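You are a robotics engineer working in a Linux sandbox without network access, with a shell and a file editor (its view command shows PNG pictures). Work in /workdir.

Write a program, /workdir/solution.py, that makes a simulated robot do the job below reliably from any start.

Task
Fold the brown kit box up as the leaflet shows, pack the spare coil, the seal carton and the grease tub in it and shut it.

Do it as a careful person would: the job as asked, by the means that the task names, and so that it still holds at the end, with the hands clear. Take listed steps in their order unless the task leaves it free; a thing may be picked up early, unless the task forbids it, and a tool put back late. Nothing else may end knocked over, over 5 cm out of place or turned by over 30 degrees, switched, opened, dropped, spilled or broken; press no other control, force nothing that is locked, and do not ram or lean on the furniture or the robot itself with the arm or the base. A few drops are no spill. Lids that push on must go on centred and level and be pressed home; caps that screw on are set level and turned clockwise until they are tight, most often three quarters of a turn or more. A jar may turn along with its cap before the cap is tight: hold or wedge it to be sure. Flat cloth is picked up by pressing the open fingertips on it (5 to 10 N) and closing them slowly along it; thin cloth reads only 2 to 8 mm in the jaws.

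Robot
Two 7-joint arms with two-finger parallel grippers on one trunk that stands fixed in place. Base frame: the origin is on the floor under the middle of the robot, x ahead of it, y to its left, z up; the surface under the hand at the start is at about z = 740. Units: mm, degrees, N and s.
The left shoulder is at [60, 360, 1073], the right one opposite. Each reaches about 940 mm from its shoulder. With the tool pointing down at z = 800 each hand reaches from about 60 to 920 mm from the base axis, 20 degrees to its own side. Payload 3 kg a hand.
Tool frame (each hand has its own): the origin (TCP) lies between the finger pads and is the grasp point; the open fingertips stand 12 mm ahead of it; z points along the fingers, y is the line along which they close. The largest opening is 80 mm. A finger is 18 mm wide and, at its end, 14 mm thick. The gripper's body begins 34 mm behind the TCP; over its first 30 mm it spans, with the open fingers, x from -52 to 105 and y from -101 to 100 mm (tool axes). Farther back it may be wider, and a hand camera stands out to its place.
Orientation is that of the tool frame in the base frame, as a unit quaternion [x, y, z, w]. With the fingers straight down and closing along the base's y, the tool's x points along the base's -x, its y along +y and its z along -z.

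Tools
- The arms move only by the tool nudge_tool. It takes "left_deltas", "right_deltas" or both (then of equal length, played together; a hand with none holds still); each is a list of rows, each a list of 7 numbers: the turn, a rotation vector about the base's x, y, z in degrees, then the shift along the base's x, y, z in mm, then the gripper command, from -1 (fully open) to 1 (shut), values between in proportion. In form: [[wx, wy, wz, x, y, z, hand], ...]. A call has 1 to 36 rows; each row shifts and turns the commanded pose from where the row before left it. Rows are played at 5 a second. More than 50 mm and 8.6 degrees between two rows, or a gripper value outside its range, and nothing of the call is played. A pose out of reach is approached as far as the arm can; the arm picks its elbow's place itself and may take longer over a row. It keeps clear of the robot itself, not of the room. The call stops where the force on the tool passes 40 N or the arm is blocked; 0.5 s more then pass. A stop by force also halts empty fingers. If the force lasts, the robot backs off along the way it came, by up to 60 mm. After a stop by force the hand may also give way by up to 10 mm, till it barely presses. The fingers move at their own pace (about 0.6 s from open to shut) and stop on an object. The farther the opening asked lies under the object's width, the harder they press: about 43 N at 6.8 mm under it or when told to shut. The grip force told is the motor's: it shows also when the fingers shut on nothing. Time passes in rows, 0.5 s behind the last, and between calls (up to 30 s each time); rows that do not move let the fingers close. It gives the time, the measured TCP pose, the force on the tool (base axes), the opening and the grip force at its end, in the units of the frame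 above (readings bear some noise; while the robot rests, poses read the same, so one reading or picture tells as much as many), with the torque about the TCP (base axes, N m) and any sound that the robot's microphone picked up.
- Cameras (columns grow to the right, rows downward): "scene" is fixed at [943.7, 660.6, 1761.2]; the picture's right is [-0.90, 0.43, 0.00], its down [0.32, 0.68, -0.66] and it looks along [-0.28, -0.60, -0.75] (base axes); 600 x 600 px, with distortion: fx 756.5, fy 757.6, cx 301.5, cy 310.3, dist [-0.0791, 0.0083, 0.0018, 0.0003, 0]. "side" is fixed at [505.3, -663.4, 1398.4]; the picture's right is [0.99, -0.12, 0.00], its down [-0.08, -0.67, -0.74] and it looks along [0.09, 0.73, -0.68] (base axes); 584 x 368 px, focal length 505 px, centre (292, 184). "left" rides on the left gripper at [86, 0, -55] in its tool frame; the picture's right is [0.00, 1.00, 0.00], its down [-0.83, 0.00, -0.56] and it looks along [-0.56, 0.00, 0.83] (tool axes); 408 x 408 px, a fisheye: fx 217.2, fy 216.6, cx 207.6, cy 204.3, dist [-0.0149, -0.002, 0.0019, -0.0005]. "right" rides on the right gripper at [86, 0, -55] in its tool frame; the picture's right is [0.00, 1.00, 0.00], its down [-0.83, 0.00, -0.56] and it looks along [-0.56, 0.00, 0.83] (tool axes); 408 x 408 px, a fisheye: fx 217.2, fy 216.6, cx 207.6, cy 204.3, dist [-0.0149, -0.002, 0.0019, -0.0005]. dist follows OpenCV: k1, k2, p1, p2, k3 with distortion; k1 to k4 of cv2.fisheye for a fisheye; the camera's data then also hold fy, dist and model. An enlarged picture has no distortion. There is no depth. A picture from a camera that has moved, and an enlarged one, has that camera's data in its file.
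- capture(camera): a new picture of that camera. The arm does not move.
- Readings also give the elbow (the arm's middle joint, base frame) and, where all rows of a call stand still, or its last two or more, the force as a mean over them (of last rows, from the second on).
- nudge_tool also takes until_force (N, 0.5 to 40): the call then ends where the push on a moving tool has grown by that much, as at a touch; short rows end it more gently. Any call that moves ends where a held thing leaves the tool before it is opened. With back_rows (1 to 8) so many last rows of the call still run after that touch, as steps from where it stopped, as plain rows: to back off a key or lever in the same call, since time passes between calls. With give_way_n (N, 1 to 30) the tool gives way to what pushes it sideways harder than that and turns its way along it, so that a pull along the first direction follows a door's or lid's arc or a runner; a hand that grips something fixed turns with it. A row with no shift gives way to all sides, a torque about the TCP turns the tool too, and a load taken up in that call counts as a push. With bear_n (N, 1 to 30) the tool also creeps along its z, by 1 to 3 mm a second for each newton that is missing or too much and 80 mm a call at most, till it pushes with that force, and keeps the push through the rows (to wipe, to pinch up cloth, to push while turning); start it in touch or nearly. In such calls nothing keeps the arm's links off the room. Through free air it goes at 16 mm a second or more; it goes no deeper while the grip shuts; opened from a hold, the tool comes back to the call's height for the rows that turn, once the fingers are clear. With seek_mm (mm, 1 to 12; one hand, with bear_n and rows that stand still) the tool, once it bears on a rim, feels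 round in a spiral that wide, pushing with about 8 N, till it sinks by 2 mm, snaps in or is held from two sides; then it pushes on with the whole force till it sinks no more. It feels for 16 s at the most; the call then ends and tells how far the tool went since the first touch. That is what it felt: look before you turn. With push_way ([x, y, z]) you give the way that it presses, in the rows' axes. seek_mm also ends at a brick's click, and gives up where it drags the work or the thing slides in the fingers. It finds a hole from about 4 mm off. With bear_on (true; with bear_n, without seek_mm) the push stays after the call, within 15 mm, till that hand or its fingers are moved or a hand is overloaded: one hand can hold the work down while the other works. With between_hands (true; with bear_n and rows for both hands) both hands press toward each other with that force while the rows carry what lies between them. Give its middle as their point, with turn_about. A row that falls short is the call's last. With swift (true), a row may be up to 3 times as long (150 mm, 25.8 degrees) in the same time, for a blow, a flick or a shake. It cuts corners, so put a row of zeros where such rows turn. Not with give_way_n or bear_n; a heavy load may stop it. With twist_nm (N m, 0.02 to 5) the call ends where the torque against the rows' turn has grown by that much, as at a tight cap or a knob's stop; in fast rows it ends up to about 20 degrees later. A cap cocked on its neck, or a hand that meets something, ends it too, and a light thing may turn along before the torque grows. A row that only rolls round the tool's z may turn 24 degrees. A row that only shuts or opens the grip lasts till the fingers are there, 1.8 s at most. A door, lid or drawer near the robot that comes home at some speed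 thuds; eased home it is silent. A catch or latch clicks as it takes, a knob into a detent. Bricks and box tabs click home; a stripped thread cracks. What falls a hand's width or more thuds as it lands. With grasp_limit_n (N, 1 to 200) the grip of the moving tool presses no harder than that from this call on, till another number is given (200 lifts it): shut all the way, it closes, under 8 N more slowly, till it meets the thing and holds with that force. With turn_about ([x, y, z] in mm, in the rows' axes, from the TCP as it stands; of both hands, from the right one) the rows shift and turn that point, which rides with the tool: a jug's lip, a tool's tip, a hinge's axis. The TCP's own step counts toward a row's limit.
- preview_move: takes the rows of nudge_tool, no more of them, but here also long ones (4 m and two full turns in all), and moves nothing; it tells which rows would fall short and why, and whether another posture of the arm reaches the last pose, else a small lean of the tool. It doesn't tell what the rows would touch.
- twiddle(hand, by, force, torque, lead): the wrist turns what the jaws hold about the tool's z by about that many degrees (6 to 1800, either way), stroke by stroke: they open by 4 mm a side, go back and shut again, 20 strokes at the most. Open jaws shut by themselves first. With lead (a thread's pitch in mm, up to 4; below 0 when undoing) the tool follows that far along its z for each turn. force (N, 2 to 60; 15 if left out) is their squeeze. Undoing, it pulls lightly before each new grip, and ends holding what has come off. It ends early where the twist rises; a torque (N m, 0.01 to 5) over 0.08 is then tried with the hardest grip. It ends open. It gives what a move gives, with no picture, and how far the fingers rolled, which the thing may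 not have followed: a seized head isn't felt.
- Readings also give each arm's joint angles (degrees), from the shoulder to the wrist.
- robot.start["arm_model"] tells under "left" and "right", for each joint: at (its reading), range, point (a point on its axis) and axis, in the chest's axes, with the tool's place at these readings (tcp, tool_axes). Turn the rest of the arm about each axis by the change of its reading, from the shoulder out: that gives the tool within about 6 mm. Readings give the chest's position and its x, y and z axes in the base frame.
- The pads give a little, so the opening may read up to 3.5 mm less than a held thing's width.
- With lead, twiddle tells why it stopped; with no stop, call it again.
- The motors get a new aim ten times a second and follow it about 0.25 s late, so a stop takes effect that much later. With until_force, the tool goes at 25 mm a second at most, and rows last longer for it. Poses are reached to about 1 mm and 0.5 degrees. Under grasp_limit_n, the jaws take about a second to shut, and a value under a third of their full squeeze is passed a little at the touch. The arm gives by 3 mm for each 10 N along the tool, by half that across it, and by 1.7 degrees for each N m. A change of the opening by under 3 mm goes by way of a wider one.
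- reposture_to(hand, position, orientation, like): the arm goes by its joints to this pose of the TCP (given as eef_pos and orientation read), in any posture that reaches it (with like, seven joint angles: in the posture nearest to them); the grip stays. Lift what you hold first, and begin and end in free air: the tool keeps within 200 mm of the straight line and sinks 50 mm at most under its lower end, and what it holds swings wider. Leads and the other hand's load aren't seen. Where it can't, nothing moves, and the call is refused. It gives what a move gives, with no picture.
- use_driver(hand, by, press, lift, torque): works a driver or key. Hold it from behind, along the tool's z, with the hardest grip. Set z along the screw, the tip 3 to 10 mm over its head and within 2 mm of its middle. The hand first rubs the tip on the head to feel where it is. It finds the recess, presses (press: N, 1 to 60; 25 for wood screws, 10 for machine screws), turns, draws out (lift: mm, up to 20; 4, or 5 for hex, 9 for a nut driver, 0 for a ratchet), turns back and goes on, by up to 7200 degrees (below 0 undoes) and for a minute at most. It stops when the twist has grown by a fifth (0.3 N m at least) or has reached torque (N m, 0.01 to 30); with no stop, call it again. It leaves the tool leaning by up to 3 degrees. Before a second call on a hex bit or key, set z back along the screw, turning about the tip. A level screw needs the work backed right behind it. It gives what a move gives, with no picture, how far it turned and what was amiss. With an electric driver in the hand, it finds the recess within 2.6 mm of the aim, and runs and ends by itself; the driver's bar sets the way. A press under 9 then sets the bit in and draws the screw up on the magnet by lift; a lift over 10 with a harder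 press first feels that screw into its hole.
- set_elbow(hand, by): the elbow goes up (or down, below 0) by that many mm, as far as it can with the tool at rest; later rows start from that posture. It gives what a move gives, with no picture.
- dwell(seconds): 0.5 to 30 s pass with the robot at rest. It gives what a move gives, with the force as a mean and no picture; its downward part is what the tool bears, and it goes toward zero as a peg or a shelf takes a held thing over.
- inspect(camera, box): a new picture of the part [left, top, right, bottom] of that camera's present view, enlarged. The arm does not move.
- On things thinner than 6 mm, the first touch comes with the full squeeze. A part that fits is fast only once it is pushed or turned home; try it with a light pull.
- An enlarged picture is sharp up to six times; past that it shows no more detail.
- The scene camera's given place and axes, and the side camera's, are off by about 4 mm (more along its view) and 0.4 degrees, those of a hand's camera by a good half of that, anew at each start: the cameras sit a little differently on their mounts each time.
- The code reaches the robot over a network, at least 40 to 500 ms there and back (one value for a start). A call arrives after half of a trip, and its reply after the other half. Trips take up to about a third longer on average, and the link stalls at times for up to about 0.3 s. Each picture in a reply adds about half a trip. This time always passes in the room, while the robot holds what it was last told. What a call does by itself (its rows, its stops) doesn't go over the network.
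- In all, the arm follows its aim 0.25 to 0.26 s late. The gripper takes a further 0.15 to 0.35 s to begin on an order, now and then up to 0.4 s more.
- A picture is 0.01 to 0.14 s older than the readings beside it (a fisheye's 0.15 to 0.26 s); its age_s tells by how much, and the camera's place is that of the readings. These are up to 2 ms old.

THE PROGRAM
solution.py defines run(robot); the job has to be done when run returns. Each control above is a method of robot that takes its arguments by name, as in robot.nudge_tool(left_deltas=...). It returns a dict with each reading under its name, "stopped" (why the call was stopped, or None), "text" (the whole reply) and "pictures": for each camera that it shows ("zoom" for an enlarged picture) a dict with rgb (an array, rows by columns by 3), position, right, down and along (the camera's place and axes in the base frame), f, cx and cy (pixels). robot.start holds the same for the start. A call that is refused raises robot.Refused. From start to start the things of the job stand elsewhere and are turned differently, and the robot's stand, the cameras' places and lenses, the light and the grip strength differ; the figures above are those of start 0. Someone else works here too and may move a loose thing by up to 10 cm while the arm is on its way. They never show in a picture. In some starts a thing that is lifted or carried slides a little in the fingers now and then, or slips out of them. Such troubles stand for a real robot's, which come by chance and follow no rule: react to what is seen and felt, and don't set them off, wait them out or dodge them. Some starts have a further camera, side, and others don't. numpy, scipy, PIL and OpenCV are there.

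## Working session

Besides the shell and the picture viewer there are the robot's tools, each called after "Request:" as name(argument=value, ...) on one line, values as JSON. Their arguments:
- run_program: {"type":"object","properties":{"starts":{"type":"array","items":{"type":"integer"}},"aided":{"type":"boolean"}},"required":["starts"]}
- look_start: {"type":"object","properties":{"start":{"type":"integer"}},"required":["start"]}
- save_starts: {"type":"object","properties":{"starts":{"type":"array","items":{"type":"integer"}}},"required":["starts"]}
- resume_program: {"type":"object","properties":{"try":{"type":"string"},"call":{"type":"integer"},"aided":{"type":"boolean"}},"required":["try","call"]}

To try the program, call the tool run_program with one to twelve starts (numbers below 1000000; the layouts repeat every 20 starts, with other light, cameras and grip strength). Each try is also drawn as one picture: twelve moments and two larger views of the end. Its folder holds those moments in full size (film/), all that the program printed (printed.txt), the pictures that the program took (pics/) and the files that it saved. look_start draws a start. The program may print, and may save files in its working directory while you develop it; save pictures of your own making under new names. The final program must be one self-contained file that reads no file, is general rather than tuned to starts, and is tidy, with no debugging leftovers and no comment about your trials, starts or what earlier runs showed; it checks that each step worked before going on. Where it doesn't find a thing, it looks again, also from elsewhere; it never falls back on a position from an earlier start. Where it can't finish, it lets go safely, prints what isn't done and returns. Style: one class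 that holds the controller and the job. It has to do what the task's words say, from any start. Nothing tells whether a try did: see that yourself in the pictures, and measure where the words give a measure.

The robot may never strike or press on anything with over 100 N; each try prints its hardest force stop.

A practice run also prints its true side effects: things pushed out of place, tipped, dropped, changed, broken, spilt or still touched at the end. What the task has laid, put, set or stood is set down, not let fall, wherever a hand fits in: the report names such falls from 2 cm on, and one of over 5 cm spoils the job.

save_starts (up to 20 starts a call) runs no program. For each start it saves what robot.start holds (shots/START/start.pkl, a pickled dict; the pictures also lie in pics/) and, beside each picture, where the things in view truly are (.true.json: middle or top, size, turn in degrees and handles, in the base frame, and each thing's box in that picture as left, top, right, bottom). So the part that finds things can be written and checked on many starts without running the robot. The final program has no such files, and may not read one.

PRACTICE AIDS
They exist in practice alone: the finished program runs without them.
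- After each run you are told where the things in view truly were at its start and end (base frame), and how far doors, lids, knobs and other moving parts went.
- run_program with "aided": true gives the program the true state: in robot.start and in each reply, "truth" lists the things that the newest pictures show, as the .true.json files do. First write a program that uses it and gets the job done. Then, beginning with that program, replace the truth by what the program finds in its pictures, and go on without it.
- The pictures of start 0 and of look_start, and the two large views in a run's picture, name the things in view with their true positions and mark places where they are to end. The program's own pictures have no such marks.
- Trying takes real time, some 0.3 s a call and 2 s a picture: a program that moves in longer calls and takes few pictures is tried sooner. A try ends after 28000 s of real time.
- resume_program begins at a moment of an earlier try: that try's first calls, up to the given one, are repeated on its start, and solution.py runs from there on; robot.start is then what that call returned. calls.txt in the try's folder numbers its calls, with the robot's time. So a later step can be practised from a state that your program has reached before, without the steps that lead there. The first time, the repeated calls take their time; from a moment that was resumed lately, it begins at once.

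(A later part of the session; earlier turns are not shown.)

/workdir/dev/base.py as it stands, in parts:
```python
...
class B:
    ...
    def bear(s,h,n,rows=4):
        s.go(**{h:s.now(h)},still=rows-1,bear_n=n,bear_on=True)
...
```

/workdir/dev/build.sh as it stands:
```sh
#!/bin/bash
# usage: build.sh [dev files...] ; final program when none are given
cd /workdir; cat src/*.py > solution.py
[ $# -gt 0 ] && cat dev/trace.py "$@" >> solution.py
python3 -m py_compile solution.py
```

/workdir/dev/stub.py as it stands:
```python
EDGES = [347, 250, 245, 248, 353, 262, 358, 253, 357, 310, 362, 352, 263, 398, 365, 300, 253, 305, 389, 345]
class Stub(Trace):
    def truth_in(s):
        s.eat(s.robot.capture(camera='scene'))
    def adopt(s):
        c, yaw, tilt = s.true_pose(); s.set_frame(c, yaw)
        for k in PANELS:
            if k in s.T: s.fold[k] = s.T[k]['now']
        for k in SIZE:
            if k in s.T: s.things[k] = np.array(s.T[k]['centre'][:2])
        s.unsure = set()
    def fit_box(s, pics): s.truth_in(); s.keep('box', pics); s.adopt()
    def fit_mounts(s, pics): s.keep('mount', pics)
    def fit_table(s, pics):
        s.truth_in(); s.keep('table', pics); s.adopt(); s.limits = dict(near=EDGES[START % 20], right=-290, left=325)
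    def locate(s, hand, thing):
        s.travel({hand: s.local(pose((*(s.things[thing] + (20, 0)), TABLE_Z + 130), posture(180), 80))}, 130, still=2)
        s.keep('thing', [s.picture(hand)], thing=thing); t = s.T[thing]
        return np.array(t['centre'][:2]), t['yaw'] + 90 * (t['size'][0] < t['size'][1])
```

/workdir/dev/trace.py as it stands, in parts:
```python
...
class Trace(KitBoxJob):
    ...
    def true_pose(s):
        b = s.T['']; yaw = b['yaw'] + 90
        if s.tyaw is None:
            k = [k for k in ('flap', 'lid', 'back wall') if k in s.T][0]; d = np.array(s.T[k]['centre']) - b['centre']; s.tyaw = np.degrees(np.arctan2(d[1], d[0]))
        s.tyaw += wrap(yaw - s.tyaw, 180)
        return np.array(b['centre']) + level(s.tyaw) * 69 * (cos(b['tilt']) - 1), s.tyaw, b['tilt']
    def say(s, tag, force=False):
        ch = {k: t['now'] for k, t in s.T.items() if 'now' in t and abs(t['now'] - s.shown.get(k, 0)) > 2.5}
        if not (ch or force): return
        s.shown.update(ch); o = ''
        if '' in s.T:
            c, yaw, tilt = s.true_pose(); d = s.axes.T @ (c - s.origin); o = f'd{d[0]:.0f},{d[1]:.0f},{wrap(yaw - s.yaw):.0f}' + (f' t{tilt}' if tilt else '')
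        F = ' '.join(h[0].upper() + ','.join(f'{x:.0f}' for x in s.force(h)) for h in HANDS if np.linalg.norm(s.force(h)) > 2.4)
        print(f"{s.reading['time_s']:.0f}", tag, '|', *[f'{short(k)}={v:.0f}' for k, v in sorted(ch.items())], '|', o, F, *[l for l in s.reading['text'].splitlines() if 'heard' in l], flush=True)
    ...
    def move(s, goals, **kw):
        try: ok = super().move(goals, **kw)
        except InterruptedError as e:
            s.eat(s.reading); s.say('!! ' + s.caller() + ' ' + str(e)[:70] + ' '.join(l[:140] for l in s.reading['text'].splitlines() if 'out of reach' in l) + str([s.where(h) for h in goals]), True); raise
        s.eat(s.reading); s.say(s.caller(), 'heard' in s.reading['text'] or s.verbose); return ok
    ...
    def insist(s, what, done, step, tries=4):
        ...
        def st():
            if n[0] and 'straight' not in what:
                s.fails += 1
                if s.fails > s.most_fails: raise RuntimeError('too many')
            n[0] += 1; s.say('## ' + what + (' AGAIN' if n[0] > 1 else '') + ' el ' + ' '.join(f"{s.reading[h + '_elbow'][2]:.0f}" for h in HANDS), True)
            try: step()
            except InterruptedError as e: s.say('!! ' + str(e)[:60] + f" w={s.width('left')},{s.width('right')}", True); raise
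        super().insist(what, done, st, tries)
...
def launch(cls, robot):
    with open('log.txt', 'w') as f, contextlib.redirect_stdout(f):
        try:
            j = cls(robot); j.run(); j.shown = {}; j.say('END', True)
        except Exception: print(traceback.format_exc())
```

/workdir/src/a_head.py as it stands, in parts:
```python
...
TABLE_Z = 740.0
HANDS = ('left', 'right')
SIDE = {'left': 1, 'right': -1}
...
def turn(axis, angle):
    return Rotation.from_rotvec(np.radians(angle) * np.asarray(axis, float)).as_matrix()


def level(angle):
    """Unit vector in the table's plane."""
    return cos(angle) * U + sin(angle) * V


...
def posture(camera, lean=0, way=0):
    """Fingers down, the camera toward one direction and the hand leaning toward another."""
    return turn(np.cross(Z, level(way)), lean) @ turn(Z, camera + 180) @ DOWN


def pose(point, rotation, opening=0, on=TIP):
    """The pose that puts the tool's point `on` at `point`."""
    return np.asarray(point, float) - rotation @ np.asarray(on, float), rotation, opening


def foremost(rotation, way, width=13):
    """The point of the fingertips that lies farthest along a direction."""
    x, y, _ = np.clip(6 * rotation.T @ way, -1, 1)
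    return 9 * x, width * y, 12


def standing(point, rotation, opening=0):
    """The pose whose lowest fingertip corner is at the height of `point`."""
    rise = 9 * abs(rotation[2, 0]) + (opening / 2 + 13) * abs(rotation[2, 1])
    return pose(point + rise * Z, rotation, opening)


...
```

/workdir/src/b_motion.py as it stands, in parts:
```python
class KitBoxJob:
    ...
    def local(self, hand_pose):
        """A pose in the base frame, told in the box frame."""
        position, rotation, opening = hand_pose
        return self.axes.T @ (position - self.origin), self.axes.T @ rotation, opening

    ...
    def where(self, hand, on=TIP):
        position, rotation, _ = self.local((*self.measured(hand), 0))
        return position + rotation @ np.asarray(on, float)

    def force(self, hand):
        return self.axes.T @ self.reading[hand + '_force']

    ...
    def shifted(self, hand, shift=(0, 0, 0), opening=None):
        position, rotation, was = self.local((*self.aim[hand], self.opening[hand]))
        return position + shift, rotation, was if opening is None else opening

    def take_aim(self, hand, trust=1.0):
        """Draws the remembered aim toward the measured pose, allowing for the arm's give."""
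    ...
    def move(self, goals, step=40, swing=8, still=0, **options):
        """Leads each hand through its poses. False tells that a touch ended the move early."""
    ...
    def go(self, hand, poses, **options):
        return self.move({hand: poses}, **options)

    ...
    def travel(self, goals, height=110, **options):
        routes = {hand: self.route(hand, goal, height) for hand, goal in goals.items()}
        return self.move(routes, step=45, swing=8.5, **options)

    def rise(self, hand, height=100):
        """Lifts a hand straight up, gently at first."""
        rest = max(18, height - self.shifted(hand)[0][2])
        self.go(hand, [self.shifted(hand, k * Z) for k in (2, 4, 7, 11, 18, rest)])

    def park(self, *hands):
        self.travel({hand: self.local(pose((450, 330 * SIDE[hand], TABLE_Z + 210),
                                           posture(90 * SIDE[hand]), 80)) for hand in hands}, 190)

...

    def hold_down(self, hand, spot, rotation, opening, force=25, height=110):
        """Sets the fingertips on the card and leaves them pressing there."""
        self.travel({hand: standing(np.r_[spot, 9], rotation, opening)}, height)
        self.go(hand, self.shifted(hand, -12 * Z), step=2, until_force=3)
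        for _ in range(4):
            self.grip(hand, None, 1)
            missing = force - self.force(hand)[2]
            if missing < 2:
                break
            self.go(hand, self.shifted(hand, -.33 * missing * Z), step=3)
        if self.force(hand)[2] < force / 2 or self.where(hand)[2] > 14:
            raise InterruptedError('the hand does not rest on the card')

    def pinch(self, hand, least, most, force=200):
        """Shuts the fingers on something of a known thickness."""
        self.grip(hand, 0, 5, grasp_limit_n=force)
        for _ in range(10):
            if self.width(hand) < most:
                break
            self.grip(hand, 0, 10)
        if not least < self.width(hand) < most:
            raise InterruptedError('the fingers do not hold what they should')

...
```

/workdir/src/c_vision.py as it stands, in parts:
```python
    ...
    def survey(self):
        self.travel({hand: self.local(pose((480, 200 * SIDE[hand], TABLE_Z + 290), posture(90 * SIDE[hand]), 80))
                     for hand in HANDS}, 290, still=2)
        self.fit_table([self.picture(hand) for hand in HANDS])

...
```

View /tmp/m.png

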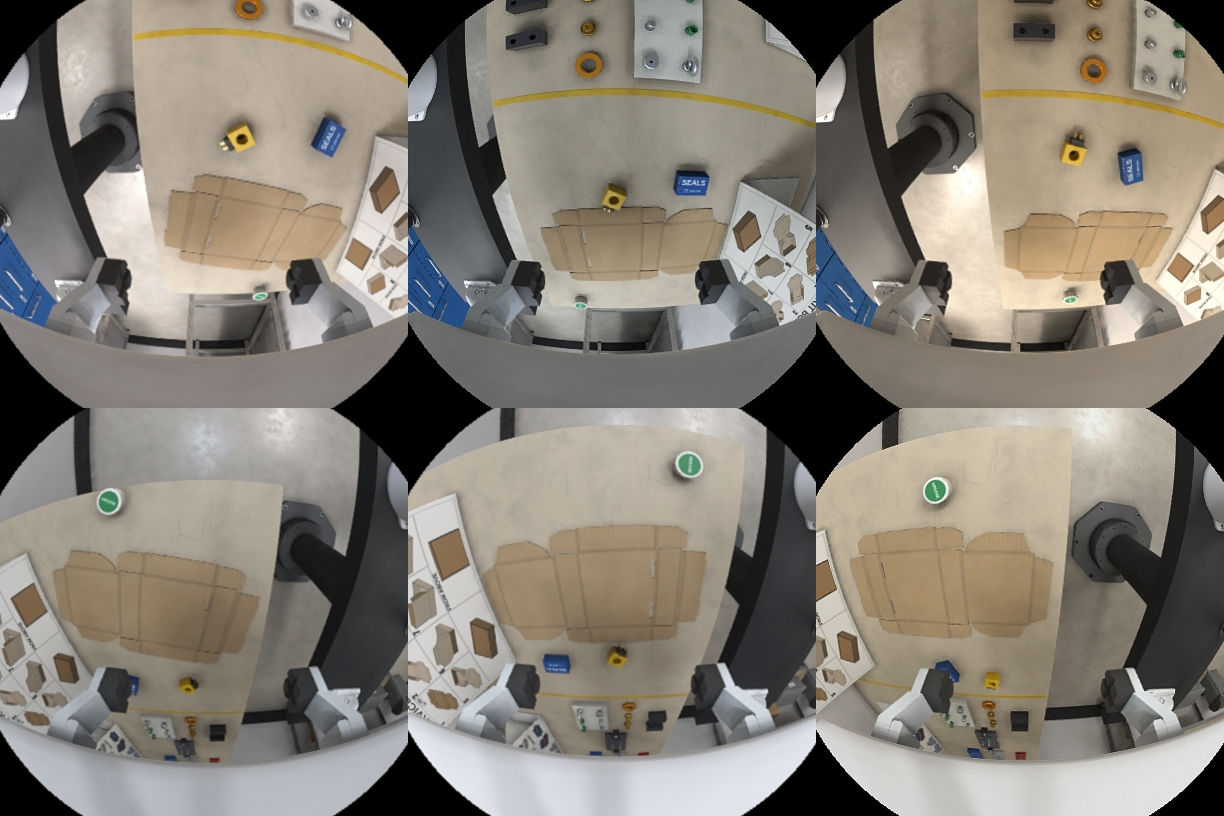

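```bash
cd /workdir; python3 - <<'E'
p='dev/trace.py'; s=open(p).read()
s=s.replace("""            k = [k for k in ('flap', 'lid', 'back wall') if k in s.T][0]; d = np.array(s.T[k]['centre']) - b['centre']; s.tyaw = np.degrees(np.arctan2(d[1], d[0]))
""","""            k = [k for k in ('flap', 'lid', 'back wall', 'front wall', 'wall top', 'inner wall') if k in s.T]
            if not k: return np.array(b['centre']), yaw, b['tilt']
            k = k[0]; d = (np.array(s.T[k]['centre']) - b['centre']) * (1 if k in ('flap', 'lid', 'back wall') else -1); s.tyaw = np.degrees(np.arctan2(d[1], d[0]))
""")
s=s.replace("str(e)[:70] + ' '.join(l[:140]","str(e)[:150] + ' '.join(l[50:220]").replace("s.say('!! ' + str(e)[:60] + f\"","s.say('!! ' + str(e)[:30] + f\"")
s=s.replace("""' el ' + ' '.join(f"{s.reading[h + '_elbow'][2]:.0f}" for h in HANDS)""","""' J ' + ' '.join(','.join(f'{x:.0f}' for x in s.reading[h + '_joint angles']) for h in HANDS)""")
open(p,'w').write(s)
E
cat > dev/e.py <<'E'
class E(Stub):
    def work(s):
        s.survey(); s.park('left'); sg=-1
        for name,n,step,swing,opt in (('pos',10,8,2,{}),('b4',4,8,2,dict(bear_n=4)),('b10',10,8,2,dict(bear_n=10)),('b20',20,8,2,dict(bear_n=20)),('b10slow',10,3,.8,dict(bear_n=10)),('b10fast',10,20,6,dict(bear_n=10)),('pos20',20,8,2,{})):
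            s.truth_in(); s.adopt(); c0,y0,_=s.true_pose(); out=[name]
            try:
                s.hold_down('right',(50,0),posture(200-s.yaw),78,n); out+=[s.force('right')]
                m0=c0+50*level(y0); h0=s.where('right')
                for k in range(1 if opt else 3):
                    s.go('right',s.shifted('right',s.axes.T@(sg*45*U)/(1 if opt else 3)),step=step,**opt); out+=[s.force('right')]
                s.take_aim('right') if opt else 0
                c1,y1,_=s.true_pose(); out+=['hand',s.axes@(s.where('right')-h0),'box',(c1+50*level(y1)-m0)[:2],y1-y0]
                p,R,w=s.shifted('right'); s.go('right',(p,turn(Z,sg*24)@R,w),swing=swing,**opt); c2,y2,_=s.true_pose(); out+=['turn',y2-y1,s.force('right')]
            except InterruptedError: pass
            print(*out); s.rise('right',40); sg=-sg
def run(robot): launch(E, robot)
E
dev/build.sh dev/stub.py dev/e.py
```

```text
(no output)
```

Request:
run_program(starts=[3,11,22,9], aided=true)

```text
start 3: the program ran to its end; ended at 108 s after 80 calls; force stops 2, the hardest at 40 N; side effects: none; picture: runs/041_start3/film.png
truly, at the start (base frame, mm): brown kit box middle [412.0, -26.0, 741.0], turned -23.0 degrees; spare coil middle [663.0, 337.0, 754.0], turned 160.0 degrees; brown kit box inside top [413.0, -24.0, 743.0], turned -23.0 degrees; seal carton middle [359.0, 291.0, 753.0], turned 37.0 degrees; grease tub middle [563.0, -177.0, 754.0], turned 168.0 degrees; brown kit box lid flap middle [511.0, 212.0, 741.0], turned to 0.0 degrees (shut 90.0, open 0.0); lifting eye middle [588.0, 407.0, 773.0], turned -90.0 degrees; sprue bush middle [528.0, 407.0, 761.0], turned -90.0 degrees; brown kit box lid middle [480.0, 137.0, 741.0], turned to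 0.0 degrees (shut 90.0, open 0.0); brown kit box right lid wing middle [567.0, 104.0, 741.0], turned to 0.0 degrees (shut 90.0, open 0.0); return spring middle [588.0, 467.0, 769.0], turned -90.0 degrees; locating ring middle [438.0, 402.0, 745.0], turned 90.0 degrees; brown kit box left lid wing middle [395.0, 175.0, 741.0], turned to 0.0 degrees (shut 90.0, open 0.0); guide pillar middle [528.0, 467.0, 761.0], turned -90.0 degrees; brown kit box right front ear middle [471.0, -151.0, 741.0], turned to -0.0 degrees (shut 90.0, open 0.0); pin holder middle [558.0, 467.0, 754.0], turned -90.0 degrees
truly, at the end (base frame, mm): brown kit box middle [333.0, -23.0, 741.0], turned -28.0 degrees; spare coil middle [663.0, 337.0, 754.0], turned 160.0 degrees; brown kit box inside top [334.0, -22.0, 743.0], turned -28.0 degrees; seal carton middle [359.0, 291.0, 753.0], turned 37.0 degrees; grease tub middle [563.0, -177.0, 754.0], turned 168.0 degrees; brown kit box back wall middle [376.0, 57.0, 741.0], turned to -0.0 degrees (shut 90.0, open 0.0); brown kit box left back ear middle [285.0, 104.0, 742.0], turned to 0.8 degrees (shut 90.0, open 0.0); brown kit box right back ear middle [466.0, 8.0, 742.0], turned to 0.3 degrees (shut 90.0, open 0.0); brown kit box left side middle [242.0, 25.0, 742.0], turned to 0.8 degrees (shut 90.0, open 0.0); brown kit box right side middle [425.0, -72.0, 742.0], turned to 0.3 degrees (shut 90.0, open 0.0); brown kit box lid middle [416.0, 132.0, 742.0], turned to 0.0 degrees (shut 90.0, open 0.0); brown kit box front wall middle [291.0, -104.0, 742.0], turned to 0.0 degrees (shut 90.0, open 0.0); brown kit box left lid wing middle [335.0, 178.0, 742.0], turned to 0.1 degrees (shut 90.0, open 0.0); brown kit box right lid wing middle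 [499.0, 91.0, 742.0], turned to 0.1 degrees (shut 90.0, open 0.0); brown kit box wall top middle [279.0, -126.0, 742.0], turned to 0.0 degrees (shut 90.0, open 0.0); brown kit box left front ear middle [199.0, -57.0, 742.0], turned to -0.0 degrees (shut 90.0, open 0.0)
truly, parts that move: brown kit box lid flap turns from 90 (shut) to 0 (open) degrees: 0 at the start, 0 to 0 on the way, 0 at the end; brown kit box lid turns from 90 (shut) to 0 (open) degrees: 0 at the start, 0 to 0 on the way, 0 at the end; brown kit box right lid wing turns from 90 (shut) to 0 (open) degrees: 0 at the start, 0 to 0.1 on the way, 0.1 at the end; brown kit box left lid wing turns from 90 (shut) to 0 (open) degrees: 0 at the start, 0 to 0.1 on the way, 0.1 at the end; brown kit box right front ear turns from 90 (shut) to 0 (open) degrees: -0 at the start, -0 to -0 on the way, -0 at the end; brown kit box inner wall turns from 90 (shut) to 0 (open) degrees: 0 at the start, 0 to 0 on the way, 0 at the end; brown kit box wall top turns from 90 (shut) to 0 (open) degrees: -0 at the start, -0 to -0 on the way, 0 at the end; brown kit box right side turns from 90 (shut) to 0 (open) degrees: 0 at the start, 0 to 0.3 on the way, 0.3 at the end

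start 11: the program ran to its end; ended at 136 s after 87 calls; force stops 2, the hardest at 40 N; side effects: none; picture: runs/041_start11/film.png
truly, at the start (base frame, mm): brown kit box middle [622.0, -6.0, 741.0], turned -156.0 degrees; spare coil middle [424.0, 155.0, 754.0], turned -179.0 degrees; brown kit box inside top [622.0, -8.0, 743.0], turned -156.0 degrees; seal carton middle [663.0, 307.0, 753.0], turned 137.0 degrees; grease tub middle [458.0, -99.0, 754.0], turned -92.0 degrees; brown kit box right lid wing middle [611.0, -208.0, 741.0], turned to 0.0 degrees (shut 90.0, open 0.0); brown kit box lid middle [695.0, -167.0, 741.0], turned to 0.0 degrees (shut 90.0, open 0.0); brown kit box lid flap middle [728.0, -241.0, 741.0], turned to 0.0 degrees (shut 90.0, open 0.0); brown kit box right back ear middle [565.0, -131.0, 741.0], turned to 0.0 degrees (shut 90.0, open 0.0); sprue bush middle [628.0, 407.0, 761.0], turned -90.0 degrees; lifting eye middle [688.0, 407.0, 773.0], turned -90.0 degrees; brown kit box back wall middle [659.0, -89.0, 741.0], turned to -0.0 degrees (shut 90.0, open 0.0); brown kit box left lid wing middle [780.0, -131.0, 741.0], turned to 0.0 degrees (shut 90.0, open 0.0); locating ring middle [538.0, 402.0, 745.0], turned 90.0 degrees; guide pillar middle [628.0, 467.0, 761.0], turned -90.0 degrees; return spring middle [688.0, 467.0, 769.0], turned -90.0 degrees
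truly, at the end (base frame, mm): brown kit box middle [535.0, 0.0, 742.0], turned -165.0 degrees; spare coil middle [424.0, 155.0, 754.0], turned -177.0 degrees; brown kit box inside top [535.0, -2.0, 743.0], turned -165.0 degrees; seal carton middle [663.0, 307.0, 753.0], turned 137.0 degrees; grease tub middle [416.0, -110.0, 754.0], turned -81.0 degrees; brown kit box back wall middle [558.0, -88.0, 742.0], turned to -0.0 degrees (shut 90.0, open 0.0); brown kit box right back ear middle [458.0, -114.0, 742.0], turned to 0.3 degrees (shut 90.0, open 0.0); brown kit box right side middle [435.0, -27.0, 742.0], turned to 0.3 degrees (shut 90.0, open 0.0); brown kit box left back ear middle [657.0, -61.0, 742.0], turned to 0.3 degrees (shut 90.0, open 0.0); brown kit box left side middle [634.0, 26.0, 742.0], turned to 0.3 degrees (shut 90.0, open 0.0); brown kit box lid middle [580.0, -171.0, 742.0], turned to 0.0 degrees (shut 90.0, open 0.0); brown kit box front wall middle [511.0, 87.0, 742.0], turned to 0.2 degrees (shut 90.0, open 0.0); brown kit box right lid wing middle [491.0, -197.0, 742.0], turned to 0.2 degrees (shut 90.0, open 0.0); brown kit box left lid wing middle [670.0, -149.0, 742.0], turned to 0.1 degrees (shut 90.0, open 0.0); brown kit box wall top middle [505.0, 111.0, 742.0], turned to 0.0 degrees (shut 90.0, open 0.0); brown kit box right front ear middle [411.0, 63.0, 742.0], turned to 0.0 degrees (shut 90.0, open 0.0)
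truly, parts that move: brown kit box right lid wing turns from 90 (shut) to 0 (open) degrees: 0 at the start, 0 to 0.2 on the way, 0.2 at the end; brown kit box lid turns from 90 (shut) to 0 (open) degrees: 0 at the start, 0 to 0 on the way, 0 at the end; brown kit box lid flap turns from 90 (shut) to 0 (open) degrees: 0 at the start, 0 to 0 on the way, 0 at the end; brown kit box right back ear turns from 90 (shut) to 0 (open) degrees: 0 at the start, 0 to 0.3 on the way, 0.3 at the end; brown kit box back wall turns from 90 (shut) to 0 (open) degrees: -0 at the start, -0 to -0 on the way, -0 at the end; brown kit box left lid wing turns from 90 (shut) to 0 (open) degrees: 0 at the start, 0 to 0.1 on the way, 0.1 at the end; brown kit box inner wall turns from 90 (shut) to 0 (open) degrees: 0 at the start, 0 to 0 on the way, 0 at the end; brown kit box wall top turns from 90 (shut) to 0 (open) degrees: -0 at the start, -0 to -0 on the way, 0 at the end

start 22: the program ran to its end; ended at 111 s after 82 calls; force stops 2, the hardest at 40 N; side effects: none; picture: runs/041_start22/film.png
truly, at the start (base frame, mm): brown kit box middle [473.0, -91.0, 741.0], turned -87.0 degrees; spare coil middle [474.0, 64.0, 754.0], turned 155.0 degrees; brown kit box inside top [475.0, -91.0, 743.0], turned -87.0 degrees; seal carton middle [621.0, 98.0, 753.0], turned 0.0 degrees; grease tub middle [370.0, -325.0, 754.0], turned 88.0 degrees; brown kit box right side middle [478.0, -194.0, 741.0], turned to 0.0 degrees (shut 90.0, open 0.0); brown kit box right back ear middle [568.0, -189.0, 741.0], turned to 0.0 degrees (shut 90.0, open 0.0); lifting eye middle [588.0, 307.0, 773.0], turned -90.0 degrees; brown kit box right front ear middle [385.0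, -199.0, 741.0], turned to -0.0 degrees (shut 90.0, open 0.0); sprue bush middle [528.0, 307.0, 761.0], turned -90.0 degrees; brown kit box right lid wing middle [656.0, -175.0, 741.0], turned to 0.0 degrees (shut 90.0, open 0.0); return spring middle [588.0, 367.0, 769.0], turned -90.0 degrees; brown kit box back wall middle [564.0, -87.0, 741.0], turned to -0.0 degrees (shut 90.0, open 0.0); guide pillar middle [528.0, 367.0, 761.0], turned -90.0 degrees; pin holder middle [558.0, 367.0, 754.0], turned -90.0 degrees; brown kit box front wall middle [382.0, -96.0, 741.0], turned to -0.0 degrees (shut 90.0, open 0.0)
truly, at the end (base frame, mm): brown kit box middle [349.0, -75.0, 742.0], turned -104.0 degrees; spare coil middle [474.0, 64.0, 754.0], turned 155.0 degrees; brown kit box inside top [350.0, -76.0, 743.0], turned -104.0 degrees; seal carton middle [621.0, 98.0, 753.0], turned 0.0 degrees; grease tub middle [370.0, -325.0, 754.0], turned 88.0 degrees; brown kit box back wall middle [437.0, -97.0, 742.0], turned to -0.0 degrees (shut 90.0, open 0.0); brown kit box right back ear middle [411.0, -197.0, 742.0], turned to 0.9 degrees (shut 90.0, open 0.0); brown kit box left back ear middle [461.0, 3.0, 742.0], turned to 0.3 degrees (shut 90.0, open 0.0); brown kit box right side middle [324.0, -175.0, 742.0], turned to 0.7 degrees (shut 90.0, open 0.0); brown kit box left side middle [374.0, 25.0, 742.0], turned to 0.3 degrees (shut 90.0, open 0.0); brown kit box lid middle [520.0, -118.0, 741.0], turned to 0.0 degrees (shut 90.0, open 0.0); brown kit box front wall middle [261.0, -53.0, 742.0], turned to 0.1 degrees (shut 90.0, open 0.0); brown kit box right lid wing middle [500.0, -209.0, 742.0], turned to 0.1 degrees (shut 90.0, open 0.0); brown kit box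 left lid wing middle [545.0, -29.0, 742.0], turned to 0.0 degrees (shut 90.0, open 0.0); brown kit box wall top middle [236.0, -47.0, 742.0], turned to -0.0 degrees (shut 90.0, open 0.0); brown kit box right front ear middle [234.0, -153.0, 742.0], turned to -0.0 degrees (shut 90.0, open 0.0)
truly, parts that move: brown kit box right side turns from 90 (shut) to 0 (open) degrees: 0 at the start, 0 to 0.7 on the way, 0.7 at the end; brown kit box right back ear turns from 90 (shut) to 0 (open) degrees: 0 at the start, 0 to 0.9 on the way, 0.9 at the end; brown kit box right front ear turns from 90 (shut) to 0 (open) degrees: -0 at the start, -0 to -0 on the way, -0 at the end; brown kit box right lid wing turns from 90 (shut) to 0 (open) degrees: 0 at the start, 0 to 0.1 on the way, 0.1 at the end; brown kit box back wall turns from 90 (shut) to 0 (open) degrees: -0 at the start, -0 to 0.2 on the way, -0 at the end; brown kit box front wall turns from 90 (shut) to 0 (open) degrees: -0 at the start, -0 to 0.2 on the way, 0.1 at the end; brown kit box wall top turns from 90 (shut) to 0 (open) degrees: -0 at the start, -0 to -0 on the way, -0 at the end; brown kit box left back ear turns from 90 (shut) to 0 (open) degrees: 0 at the start, 0 to 0.3 on the way, 0.3 at the end

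start 9: the program ran to its end; ended at 116 s after 82 calls; force stops 2, the hardest at 40 N; side effects: none; picture: runs/041_start9/film.png
truly, at the start (base frame, mm): brown kit box middle [448.0, -30.0, 741.0], turned -119.0 degrees; spare coil middle [700.0, 80.0, 754.0], turned -46.0 degrees; brown kit box inside top [450.0, -31.0, 743.0], turned -119.0 degrees; seal carton middle [676.0, 196.0, 753.0], turned 65.0 degrees; grease tub middle [482.0, -263.0, 754.0], turned 146.0 degrees; brown kit box right lid wing middle [561.0, -197.0, 741.0], turned to 0.0 degrees (shut 90.0, open 0.0); lifting eye middle [638.0, 357.0, 773.0], turned -90.0 degrees; sprue bush middle [578.0, 357.0, 761.0], turned -90.0 degrees; brown kit box lid flap middle [674.0, -153.0, 741.0], turned to 0.0 degrees (shut 90.0, open 0.0); return spring middle [638.0, 417.0, 769.0], turned -90.0 degrees; guide pillar middle [578.0, 417.0, 761.0], turned -90.0 degrees; brown kit box right back ear middle [478.0, -163.0, 741.0], turned to 0.0 degrees (shut 90.0, open 0.0); locating ring middle [488.0, 352.0, 745.0], turned 90.0 degrees; brown kit box lid middle [603.0, -114.0, 741.0], turned to -0.0 degrees (shut 90.0, open 0.0); pin holder middle [608.0, 417.0, 754.0], turned -90.0 degrees; core insert middle [488.0, 415.0, 751.0], turned -90.0 degrees
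truly, at the end (base frame, mm): brown kit box middle [331.0, -18.0, 741.0], turned -134.0 degrees; spare coil middle [700.0, 80.0, 754.0], turned -46.0 degrees; brown kit box inside top [332.0, -19.0, 743.0], turned -134.0 degrees; seal carton middle [676.0, 196.0, 753.0], turned 65.0 degrees; grease tub middle [478.0, -269.0, 754.0], turned 150.0 degrees; brown kit box back wall middle [397.0, -81.0, 742.0], turned to 0.0 degrees (shut 90.0, open 0.0); brown kit box right back ear middle [326.0, -155.0, 742.0], turned to 0.5 degrees (shut 90.0, open 0.0); brown kit box left back ear middle [467.0, -6.0, 742.0], turned to 0.4 degrees (shut 90.0, open 0.0); brown kit box right side middle [260.0, -93.0, 742.0], turned to 0.4 degrees (shut 90.0, open 0.0); brown kit box left side middle [402.0, 56.0, 742.0], turned to 0.3 degrees (shut 90.0, open 0.0); brown kit box lid middle [459.0, -140.0, 742.0], turned to -0.0 degrees (shut 90.0, open 0.0); brown kit box front wall middle [265.0, 44.0, 742.0], turned to 0.0 degrees (shut 90.0, open 0.0); brown kit box right lid wing middle [397.0, -209.0, 742.0], turned to 0.1 degrees (shut 90.0, open 0.0); brown kit box left lid wing middle [525.0, -74.0, 742.0], turned to 0.1 degrees (shut 90.0, open 0.0); brown kit box wall top middle [247.0, 61.0, 742.0], turned to 0.0 degrees (shut 90.0, open 0.0); brown kit box right front ear middle [193.0, -29.0, 742.0], turned to -0.0 degrees (shut 90.0, open 0.0)
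truly, parts that move: brown kit box right lid wing turns from 90 (shut) to 0 (open) degrees: 0 at the start, 0 to 0.1 on the way, 0.1 at the end; brown kit box lid flap turns from 90 (shut) to 0 (open) degrees: 0 at the start, 0 to 0 on the way, 0 at the end; brown kit box right back ear turns from 90 (shut) to 0 (open) degrees: 0 at the start, 0 to 0.5 on the way, 0.5 at the end; brown kit box lid turns from 90 (shut) to 0 (open) degrees: -0 at the start, -0.1 to -0 on the way, -0 at the end; brown kit box right side turns from 90 (shut) to 0 (open) degrees: 0 at the start, 0 to 0.4 on the way, 0.4 at the end; brown kit box left front ear turns from 90 (shut) to 0 (open) degrees: -0 at the start, -0 to -0 on the way, 0 at the end; brown kit box back wall turns from 90 (shut) to 0 (open) degrees: -0 at the start, -0 to 0.1 on the way, 0 at the end; brown kit box left side turns from 90 (shut) to 0 (open) degrees: 0 at the start, 0 to 0.3 on the way, 0.3 at the end
```

```bash
cd /workdir/runs; for d in 041*; do echo $d; cut -c1-250 $d/log.txt | grep -v END; done
```

```text
041_start11
pos [ 0.3 -4.1 10.6] [1.8 1.4 8.2] [1.9 3.3 8.2] [-0.   3.6  3.6] hand [-43.   -0.9   0.1] box [-27.   0.] 0.0 turn -3.0 [0.9 0.9 8.9]
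b4 [ 0.3 -0.   3.5] [-0.1 -0.5  2.6] hand [44.7 -1.1 -0.3] box [20.2  1.7] -1.0 turn 3.0 [-0.2  0.7  3.5]
b10 [ 1.7 -0.9  8.3] [ 3.   3.1 10.6] hand [-42.8   0.5   0.1] box [-27.2   1.3] 1.0 turn -3.0 [1.5 0.8 9.6]
78 !! work:801 stopped in row 5 (right hand): the force on the tool passed its limit at 40 N (the readings are from after the stop); the commanded pose is now the me[array([55.5, 17.5,  3.3])] | | d5,18,0 
b20 [-0.1 -6.4 19.4]
b10slow [ 1.2 -4.2 10.4] [ 1.5  2.5 10.7] hand [-42.4   0.2   0. ] box [-35.8  -1.3] -1.0 turn -2.0 [1.1 0.6 8.7]
115 !! work:801 stopped in row 2 (right hand): the force on the tool passed its limit at 40 N (the readings are from after the stop); the commanded pose is now the me[array([51.3,  6.5,  3.5])] | | d1,7,0 
b10fast [ 0.3 -3.3 10.7]
pos20 [ 1.4 -5.4 18.8] [ 2.   5.8 16.7] [ 2.5  6.5 17. ] [ 2.4  5.3 15.8] hand [-41.7   0.5   0. ] box [-35.   0.] 0.0 turn -3.0 [ 2.2 -0.6 20. ]
041_start22
pos [-1.6 -0.1  8.2] [ 1.9 -0.5  9. ] [3.6 0.2 9.5] [4.  0.4 8.6] hand [-42.6   1.1  -0.1] box [-37.   -0.9] -1.0 turn -3.0 [ 0.1 -0.2 10.6]
b4 [-0.6 -0.   2.9] [-2.5 -0.6  4.3] hand [45.1 -0.  -0.2] box [22.   1.1] -1.0 turn 4.0 [0.8 0.8 4.3]
b10 [-4.6 -2.2 12.6] [3.6 0.6 9.9] hand [-42.8   1.5  -0.1] box [-36.   1.] 0.0 turn -4.0 [-0.  -0.1  9.5]
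64 !! work:801 stopped in row 3 (right hand): the force on the tool passed its limit at 40 N (the readings are from after the stop); the commanded pose is now the me[array([54. ,  0.6,  3.2])] | | d5,2,0 
b20 [-5.1 -4.9 20.8]
b10slow [-1.8 -0.6  9.6] [2.9 0.6 6.4] hand [-41.7   0.8   0.2] box [-38.   -0.9] -1.0 turn -3.9999999999999996 [ 2.  -0.8 11.5]
93 !! work:801 stopped in row 3 (right hand): the force on the tool passed its limit at 40 N (the readings are from after the stop); the commanded pose is now the me[array([65.6,  0.8,  3.4])] | | d13,3,0 
b10fast [-1.  -1.   9.1]
pos20 [-5.3 -4.9 20.8] [ 7.4 -1.5 17. ] [ 5.6 -0.4 15.2] [ 5.7  0.3 15. ] hand [-40.6   1.1   0.1] box [-37.   0.] 0.0 turn -7.0 [ 1.7  1.3 18.4]
041_start3
pos [-0.8  0.8  8.5] [-0.3 -2.1  7.9] [ 1.3 -3.8 10.3] [ 1.8 -2.6  7.3] hand [-43.3   0.2   0.2] box [-33.   0.] 0.0 turn -3.0 [-0.5  0.5  8.7]
b4 [-0.2  0.7  3. ] [-0.8  1.   2. ] hand [45.9 -0.2  0.1] box [16.  1.] 0.0 turn 4.0 [-0.4  0.1  4.7]
b10 [-0.8 -1.3  8.7] [ 2.1 -2.7  9.9] hand [-42.6   0.8   0.1] box [-33.2  -0.3] -1.0 turn -3.0 [-1.  -2.4 12.3]
61 !! work:801 stopped in row 4 (right hand): the force on the tool passed its limit at 40 N (the readings are from after the stop); the commanded pose is now the me[array([ 57.7, -12.1,   3.5])] | | d8,-12,0 
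b20 [-6.1 -0.3 21.9]
b10slow [-3.8  0.4 10.7] [ 1.4 -3.6 10.5] hand [-42.1   0.7  -0.1] box [-36.  -1.] 0.0 turn -6.0 [ 0.1 -1.7  8.8]
b10fast [-3.4 -0.1 10.4] [-1.3  1.5  9.4] hand [45.2  0.6  0.1] box [38.  1.] 0.0 turn 4.0 [ 1.1 -0.1 12.6]
106 !! work:801 stopped in row 2 (right hand): the force on the tool passed its limit at 40 N (the readings are from after the stop); the commanded pose is now the me[array([38.2, 24.8,  3.5])] | | d-13,24,0 
pos20 [-5.6  1.  19.4] [ 2.4 -4.6 18.8] [ 3.  -5.9 18.6]
041_start9
pos [-2.  -3.8 12.3] [2.6 1.5 7.5] [1.8 1.5 6.9] [2.4 0.5 8.7] hand [-43.8   0.6   0.2] box [-31.6  -0.2] 1.0 turn -3.0 [-0.6  0.9 11.7]
b4 [-0.4  0.   2.6] [-0.2 -1.3  4. ] hand [45.6 -0.5 -0.1] box [18.  2.] 0.0 turn 2.0 [-1.  -1.   5.7]
b10 [-1.  -0.7  9. ] [ 2.2  1.8 10.6] hand [-43.2   0.8  -0.2] box [-31.   0.] 0.0 turn -4.0 [1.  0.9 9.4]
65 !! work:801 stopped in row 2 (right hand): the force on the tool passed its limit at 40 N (the readings are from after the stop); the commanded pose is now the me[array([50.8,  2. ,  3.2])] | | d3,4,0 
b20 [-2.3 -6.9 20.1]
b10slow [-0.9 -2.7 10.9] [ 3.5  2.1 10.1] hand [-42.2   1.   -0.4] box [-35.   0.] 0.0 turn -6.0 [-1.9  0.8 13.6]
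98 !! work:801 stopped in row 2 (right hand): the force on the tool passed its limit at 40 N (the readings are from after the stop); the commanded pose is now the me[array([52.9,  3.1,  3.2])] | | d4,5,0 
b10fast [-0.9 -3.4 10.4]
pos20 [-0.5 -7.1 21.6] [ 4.2  2.  16.7] [ 4.   2.9 17.1] [ 4.6  2.8 16.4] hand [-41.4   0.3   0.2] box [-37.   0.] 0.0 turn -4.0 [ 2.5  0.9 18.4]
```

```bash
cd /workdir; python3 - <<'E'
p='src/b_motion.py'; s=open(p).read()
a=s.index("    def hold_down("); b=s.index("    def pinch(")
s=s[:a]+'''    def bear(self, hands, force):
        """Lowers hands that stand just above the card till each presses on it with this force."""
        for _ in range(9):
            missing = {hand: force - self.force(hand)[2] for hand in hands}
            if max(map(abs, missing.values())) < 2:
                break
            self.move({hand: self.shifted(hand, -np.clip(.33 * missing[hand], -2, 4) * Z) for hand in hands},
                      step=1.5, still=2)
        if any(self.force(hand)[2] < force / 2 or self.where(hand)[2] > 12 for hand in hands):
            raise InterruptedError('a hand does not rest on the card')

    def hold_down(self, hand, spot, rotation, opening, force=22):
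        """Sets the fingertips on the card and leaves them pressing there."""
        self.travel({hand: standing(np.r_[spot, 12], rotation, opening)})
        self.go(hand, standing(np.r_[spot, 4], rotation, opening), step=2, still=2)
        self.bear([hand], force)

'''+s[b:]
open(p,'w').write(s)
E
cat > dev/e.py <<'E'
class E(Stub):
    def work(s):
        s.survey(); sg=-1
        for n,step,half in ((8,2.5,80),(8,2.5,80),(14,2.5,80),(14,2.5,80),(8,5,80),(8,5,80),(14,2.5,100),(14,5,100),(5,2.5,100)):
            s.truth_in(); s.adopt(); c0,y0,_=s.true_pose(); out=[n,step,half]; m=c0+10*level(y0); m[2]=TABLE_Z
            def P(h,a,z): return s.local(standing(m+half*level(90*SIDE[h]+a)+z*Z,posture(90*SIDE[h]+a,10,90*SIDE[h]+a)))
            try:
                s.travel({h:P(h,-15*sg,12) for h in HANDS}); s.move({h:P(h,-15*sg,4) for h in HANDS},step=2,still=2); s.bear(HANDS,n)
                dz={h:s.shifted(h)[0][2]-P(h,-15*sg,0)[0][2] for h in HANDS}
                for a in (0,15):
                    s.move({h:[P(h,(a-k)*sg,dz[h]) for k in (10,5,0)] for h in HANDS},step=step); c1,y1,_=s.true_pose(); out+=['|',round(y1-y0),s.force('left'),s.force('right')]
                out+=[(c1+10*level(y1)-m)[:2]]
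            except InterruptedError: pass
            print(*out); s.move({h:[s.shifted(h,k*Z) for k in (2,4,8,30)] for h in HANDS}); sg=-sg
        s.park('left')
        for k in range(4):
            s.truth_in(); s.adopt(); c0,y0,_=s.true_pose(); g=1 if k%2 else -1; R=posture(180); face=foremost(R,-g*V); piv=np.array([-70,0,0.])
            A=lambda a,v,z: pose(piv+turn(Z,-g*a)@np.array([260,g*v,z]),turn(Z,-g*a)@R,0,face)
            try:
                s.travel({'right':A(0,120,12)}); s.go('right',A(0,120,5),step=2); s.go('right',A(0,120,-2),step=1.5,until_force=2)
                z=s.where('right')[2]
                s.go('right',[A(a,113,z) for a in (0,5,10,15,20)],step=4,**({'bear_n':2} if k>1 else {})); c1,y1,_=s.true_pose(); print('push',k,round(y1-y0),s.axes.T@(c1-c0),s.force('right'),s.where('right'))
            except InterruptedError: pass
            s.take_aim('right'); s.rise('right',40)
def run(robot): launch(E, robot)
E
dev/build.sh dev/stub.py dev/e.py
```

```text
(no output)
```

Request:
run_program(starts=[17,16,6], aided=true)

```text
start 17: the program ran to its end; ended at 197 s after 104 calls; force stops 4, the hardest at 40 N; side effects: none; picture: runs/042_start17/film.png
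truly, at the start (base frame, mm): brown kit box middle [480.0, -23.0, 741.0], turned -87.0 degrees; spare coil middle [395.0, 175.0, 754.0], turned 60.0 degrees; brown kit box inside top [481.0, -23.0, 743.0], turned -87.0 degrees; seal carton middle [680.0, 170.0, 753.0], turned 151.0 degrees; grease tub middle [609.0, -229.0, 754.0], turned -6.0 degrees; lifting eye middle [638.0, 357.0, 773.0], turned -90.0 degrees; sprue bush middle [578.0, 357.0, 761.0], turned -90.0 degrees; brown kit box left back ear middle [564.0, 85.0, 741.0], turned to 0.0 degrees (shut 90.0, open 0.0); brown kit box left lid wing middle [653.0, 81.0, 741.0], turned to 0.0 degrees (shut 90.0, open 0.0); brown kit box right back ear middle [576.0, -120.0, 741.0], turned to 0.0 degrees (shut 90.0, open 0.0); return spring middle [638.0, 417.0, 769.0], turned -90.0 degrees; brown kit box right lid wing middle [664.0, -105.0, 741.0], turned to 0.0 degrees (shut 90.0, open 0.0); locating ring middle [488.0, 352.0, 745.0], turned 90.0 degrees; brown kit box left side middle [474.0, 80.0, 741.0], turned to 0.0 degrees (shut 90.0, open 0.0); guide pillar middle [578.0, 417.0, 761.0], turned -90.0 degrees; pin holder middle [608.0, 417.0, 754.0], turned -90.0 degrees
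truly, at the end (base frame, mm): brown kit box middle [462.0, -64.0, 742.0], turned -131.0 degrees; spare coil middle [395.0, 175.0, 754.0], turned 60.0 degrees; brown kit box inside top [463.0, -65.0, 743.0], turned -131.0 degrees; seal carton middle [675.0, 182.0, 753.0], turned 152.0 degrees; grease tub middle [546.0, -311.0, 754.0], turned 16.0 degrees; brown kit box left lid wing middle [658.0, -111.0, 742.0], turned to -0.0 degrees (shut 90.0, open 0.0); brown kit box left back ear middle [597.0, -46.0, 742.0], turned to 0.4 degrees (shut 90.0, open 0.0); brown kit box lid middle [595.0, -180.0, 742.0], turned to -0.0 degrees (shut 90.0, open 0.0); brown kit box lid flap middle [656.0, -233.0, 742.0], turned to 0.0 degrees (shut 90.0, open 0.0); brown kit box back wall middle [530.0, -124.0, 742.0], turned to 0.0 degrees (shut 90.0, open 0.0); brown kit box left side middle [529.0, 14.0, 742.0], turned to 0.0 degrees (shut 90.0, open 0.0); brown kit box right lid wing middle [536.0, -252.0, 742.0], turned to -0.0 degrees (shut 90.0, open 0.0); locating ring middle [488.0, 352.0, 745.0], turned 90.0 degrees; spacer block middle [393.0, 407.0, 757.0], turned -90.0 degrees; core insert middle [488.0, 415.0, 751.0], turned -90.0 degrees; sprue bush middle [578.0, 357.0, 761.0], turned -90.0 degrees
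truly, parts that move: brown kit box left back ear turns from 90 (shut) to 0 (open) degrees: 0 at the start, 0 to 0.4 on the way, 0.4 at the end; brown kit box left lid wing turns from 90 (shut) to 0 (open) degrees: 0 at the start, 0 to 0 on the way, -0 at the end; brown kit box right back ear turns from 90 (shut) to 0 (open) degrees: 0 at the start, 0 to 1 on the way, 1 at the end; brown kit box right lid wing turns from 90 (shut) to 0 (open) degrees: 0 at the start, 0 to 0 on the way, -0 at the end; brown kit box left side turns from 90 (shut) to 0 (open) degrees: 0 at the start, -0.1 to 0 on the way, 0 at the end; brown kit box right side turns from 90 (shut) to 0 (open) degrees: 0 at the start, -0.1 to 0.1 on the way, 0 at the end; brown kit box right front ear turns from 90 (shut) to 0 (open) degrees: -0 at the start, -0 to 0.3 on the way, 0.3 at the end; brown kit box left front ear turns from 90 (shut) to 0 (open) degrees: -0 at the start, -0 to 0.4 on the way, 0.4 at the end

start 16: the program ran to its end; ended at 220 s after 115 calls; force stops 5, the hardest at 40 N; side effects: none; picture: runs/042_start16/film.png
truly, at the start (base frame, mm): brown kit box middle [399.0, -71.0, 741.0], turned -125.0 degrees; spare coil middle [670.0, 158.0, 754.0], turned -61.0 degrees; brown kit box inside top [400.0, -72.0, 743.0], turned -125.0 degrees; seal carton middle [581.0, 73.0, 753.0], turned 7.0 degrees; grease tub middle [550.0, -339.0, 754.0], turned 68.0 degrees; lifting eye middle [588.0, 307.0, 773.0], turned -90.0 degrees; return spring middle [588.0, 367.0, 769.0], turned -90.0 degrees; sprue bush middle [528.0, 307.0, 761.0], turned -90.0 degrees; pin holder middle [558.0, 367.0, 754.0], turned -90.0 degrees; guide pillar middle [528.0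, 367.0, 761.0], turned -90.0 degrees; return spring middle [588.0, 427.0, 769.0], turned -90.0 degrees; brown kit box right lid wing middle [492.0, -250.0, 741.0], turned to 0.0 degrees (shut 90.0, open 0.0); guide pillar middle [528.0, 427.0, 761.0], turned -90.0 degrees; locating ring middle [438.0, 302.0, 745.0], turned 90.0 degrees; brown kit box right back ear middle [414.0, -207.0, 741.0], turned to 0.0 degrees (shut 90.0, open 0.0); brown kit box lid flap middle [610.0, -218.0, 741.0], turned to 0.0 degrees (shut 90.0, open 0.0)
truly, at the end (base frame, mm): brown kit box middle [339.0, -107.0, 742.0], turned -153.0 degrees; spare coil middle [670.0, 158.0, 754.0], turned -61.0 degrees; brown kit box inside top [340.0, -108.0, 743.0], turned -153.0 degrees; seal carton middle [581.0, 73.0, 753.0], turned 7.0 degrees; grease tub middle [550.0, -339.0, 754.0], turned 68.0 degrees; brown kit box left lid wing middle [503.0, -225.0, 742.0], turned to -0.0 degrees (shut 90.0, open 0.0); brown kit box left back ear middle [472.0, -141.0, 742.0], turned to 1.2 degrees (shut 90.0, open 0.0); brown kit box lid middle [418.0, -264.0, 742.0], turned to -0.0 degrees (shut 90.0, open 0.0); brown kit box lid flap middle [454.0, -337.0, 742.0], turned to 0.0 degrees (shut 90.0, open 0.0); brown kit box back wall middle [380.0, -188.0, 742.0], turned to -0.0 degrees (shut 90.0, open 0.0); brown kit box left side middle [432.0, -61.0, 742.0], turned to 0.0 degrees (shut 90.0, open 0.0); sprue bush middle [528.0, 307.0, 761.0], turned -90.0 degrees; core insert middle [438.0, 365.0, 751.0], turned -90.0 degrees; guide pillar middle [528.0, 367.0, 761.0], turned -90.0 degrees; locating ring middle [438.0, 302.0, 745.0], turned 90.0 degrees; brown kit box right lid wing middle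 [336.0, -308.0, 742.0], turned to 0.1 degrees (shut 90.0, open 0.0)
truly, parts that move: brown kit box right lid wing turns from 90 (shut) to 0 (open) degrees: 0 at the start, 0 to 0.1 on the way, 0.1 at the end; brown kit box right back ear turns from 90 (shut) to 0 (open) degrees: 0 at the start, 0 to 0.6 on the way, 0.6 at the end; brown kit box lid flap turns from 90 (shut) to 0 (open) degrees: 0 at the start, 0 to 0 on the way, 0 at the end; brown kit box lid turns from 90 (shut) to 0 (open) degrees: -0 at the start, -0.1 to -0 on the way, -0 at the end; brown kit box back wall turns from 90 (shut) to 0 (open) degrees: -0 at the start, -0 to 0.1 on the way, -0 at the end; brown kit box right side turns from 90 (shut) to 0 (open) degrees: 0 at the start, -0.1 to 0.3 on the way, -0 at the end; brown kit box left front ear turns from 90 (shut) to 0 (open) degrees: -0 at the start, -0 to 1 on the way, 1 at the end; brown kit box front wall turns from 90 (shut) to 0 (open) degrees: -0 at the start, -0 to 0.2 on the way, 0.2 at the end

start 6: the program ran to its end; ended at 186 s after 103 calls; force stops 1, the hardest at 40 N; side effects: none; picture: runs/042_start6/film.png
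truly, at the start (base frame, mm): brown kit box middle [501.0, -19.0, 741.0], turned -81.0 degrees; spare coil middle [554.0, 274.0, 754.0], turned -129.0 degrees; brown kit box inside top [503.0, -19.0, 743.0], turned -81.0 degrees; seal carton middle [448.0, 188.0, 753.0], turned 98.0 degrees; grease tub middle [731.0, -208.0, 754.0], turned 0.0 degrees; sprue bush middle [628.0, 357.0, 761.0], turned -90.0 degrees; locating ring middle [538.0, 352.0, 745.0], turned 90.0 degrees; lifting eye middle [688.0, 357.0, 773.0], turned -90.0 degrees; core insert middle [538.0, 415.0, 751.0], turned -90.0 degrees; guide pillar middle [628.0, 417.0, 761.0], turned -90.0 degrees; spacer block middle [443.0, 407.0, 757.0], turned -90.0 degrees; return spring middle [688.0, 417.0, 769.0], turned -90.0 degrees; pin holder middle [658.0, 417.0, 754.0], turned -90.0 degrees; core insert middle [538.0, 477.0, 751.0], turned -90.0 degrees; guide pillar middle [628.0, 477.0, 761.0], turned -90.0 degrees; spacer block middle [443.0, 477.0, 757.0], turned -90.0 degrees
truly, at the end (base frame, mm): brown kit box middle [525.0, 49.0, 742.0], turned -89.0 degrees; spare coil middle [554.0, 274.0, 754.0], turned -129.0 degrees; brown kit box inside top [527.0, 49.0, 743.0], turned -89.0 degrees; seal carton middle [440.0, 202.0, 753.0], turned 95.0 degrees; grease tub middle [733.0, -221.0, 754.0], turned 12.0 degrees; brown kit box left lid wing middle [703.0, 145.0, 742.0], turned to 0.0 degrees (shut 90.0, open 0.0); brown kit box lid middle [702.0, 52.0, 742.0], turned to -0.0 degrees (shut 90.0, open 0.0); brown kit box lid flap middle [783.0, 53.0, 742.0], turned to 0.0 degrees (shut 90.0, open 0.0); brown kit box left back ear middle [614.0, 153.0, 742.0], turned to 0.7 degrees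 (shut 90.0, open 0.0); brown kit box back wall middle [616.0, 51.0, 742.0], turned to 0.0 degrees (shut 90.0, open 0.0); brown kit box right lid wing middle [705.0, -41.0, 742.0], turned to -0.0 degrees (shut 90.0, open 0.0); spacer block middle [443.0, 407.0, 757.0], turned -90.0 degrees; brown kit box right back ear middle [617.0, -52.0, 742.0], turned to 0.1 degrees (shut 90.0, open 0.0); brown kit box left side middle [524.0, 153.0, 742.0], turned to -0.0 degrees (shut 90.0, open 0.0); locating ring middle [538.0, 352.0, 745.0], turned 90.0 degrees; core insert middle [538.0, 415.0, 751.0], turned -90.0 degrees
truly, parts that move: brown kit box right front ear turns from 90 (shut) to 0 (open) degrees: -0 at the start, -0 to 0.2 on the way, 0.2 at the end; brown kit box right side turns from 90 (shut) to 0 (open) degrees: 0 at the start, 0 to 0.1 on the way, 0 at the end; brown kit box left side turns from 90 (shut) to 0 (open) degrees: 0 at the start, 0 to 0.1 on the way, -0 at the end; brown kit box left back ear turns from 90 (shut) to 0 (open) degrees: 0 at the start, 0 to 0.7 on the way, 0.7 at the end; brown kit box right back ear turns from 90 (shut) to 0 (open) degrees: 0 at the start, 0 to 0.2 on the way, 0.1 at the end; brown kit box left front ear turns from 90 (shut) to 0 (open) degrees: -0 at the start, -0 to 0.7 on the way, 0.7 at the end; brown kit box front wall turns from 90 (shut) to 0 (open) degrees: -0 at the start, -0 to 0.2 on the way, 0.1 at the end; brown kit box wall top turns from 90 (shut) to 0 (open) degrees: -0 at the start, -0 to -0 on the way, -0 at the end
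```

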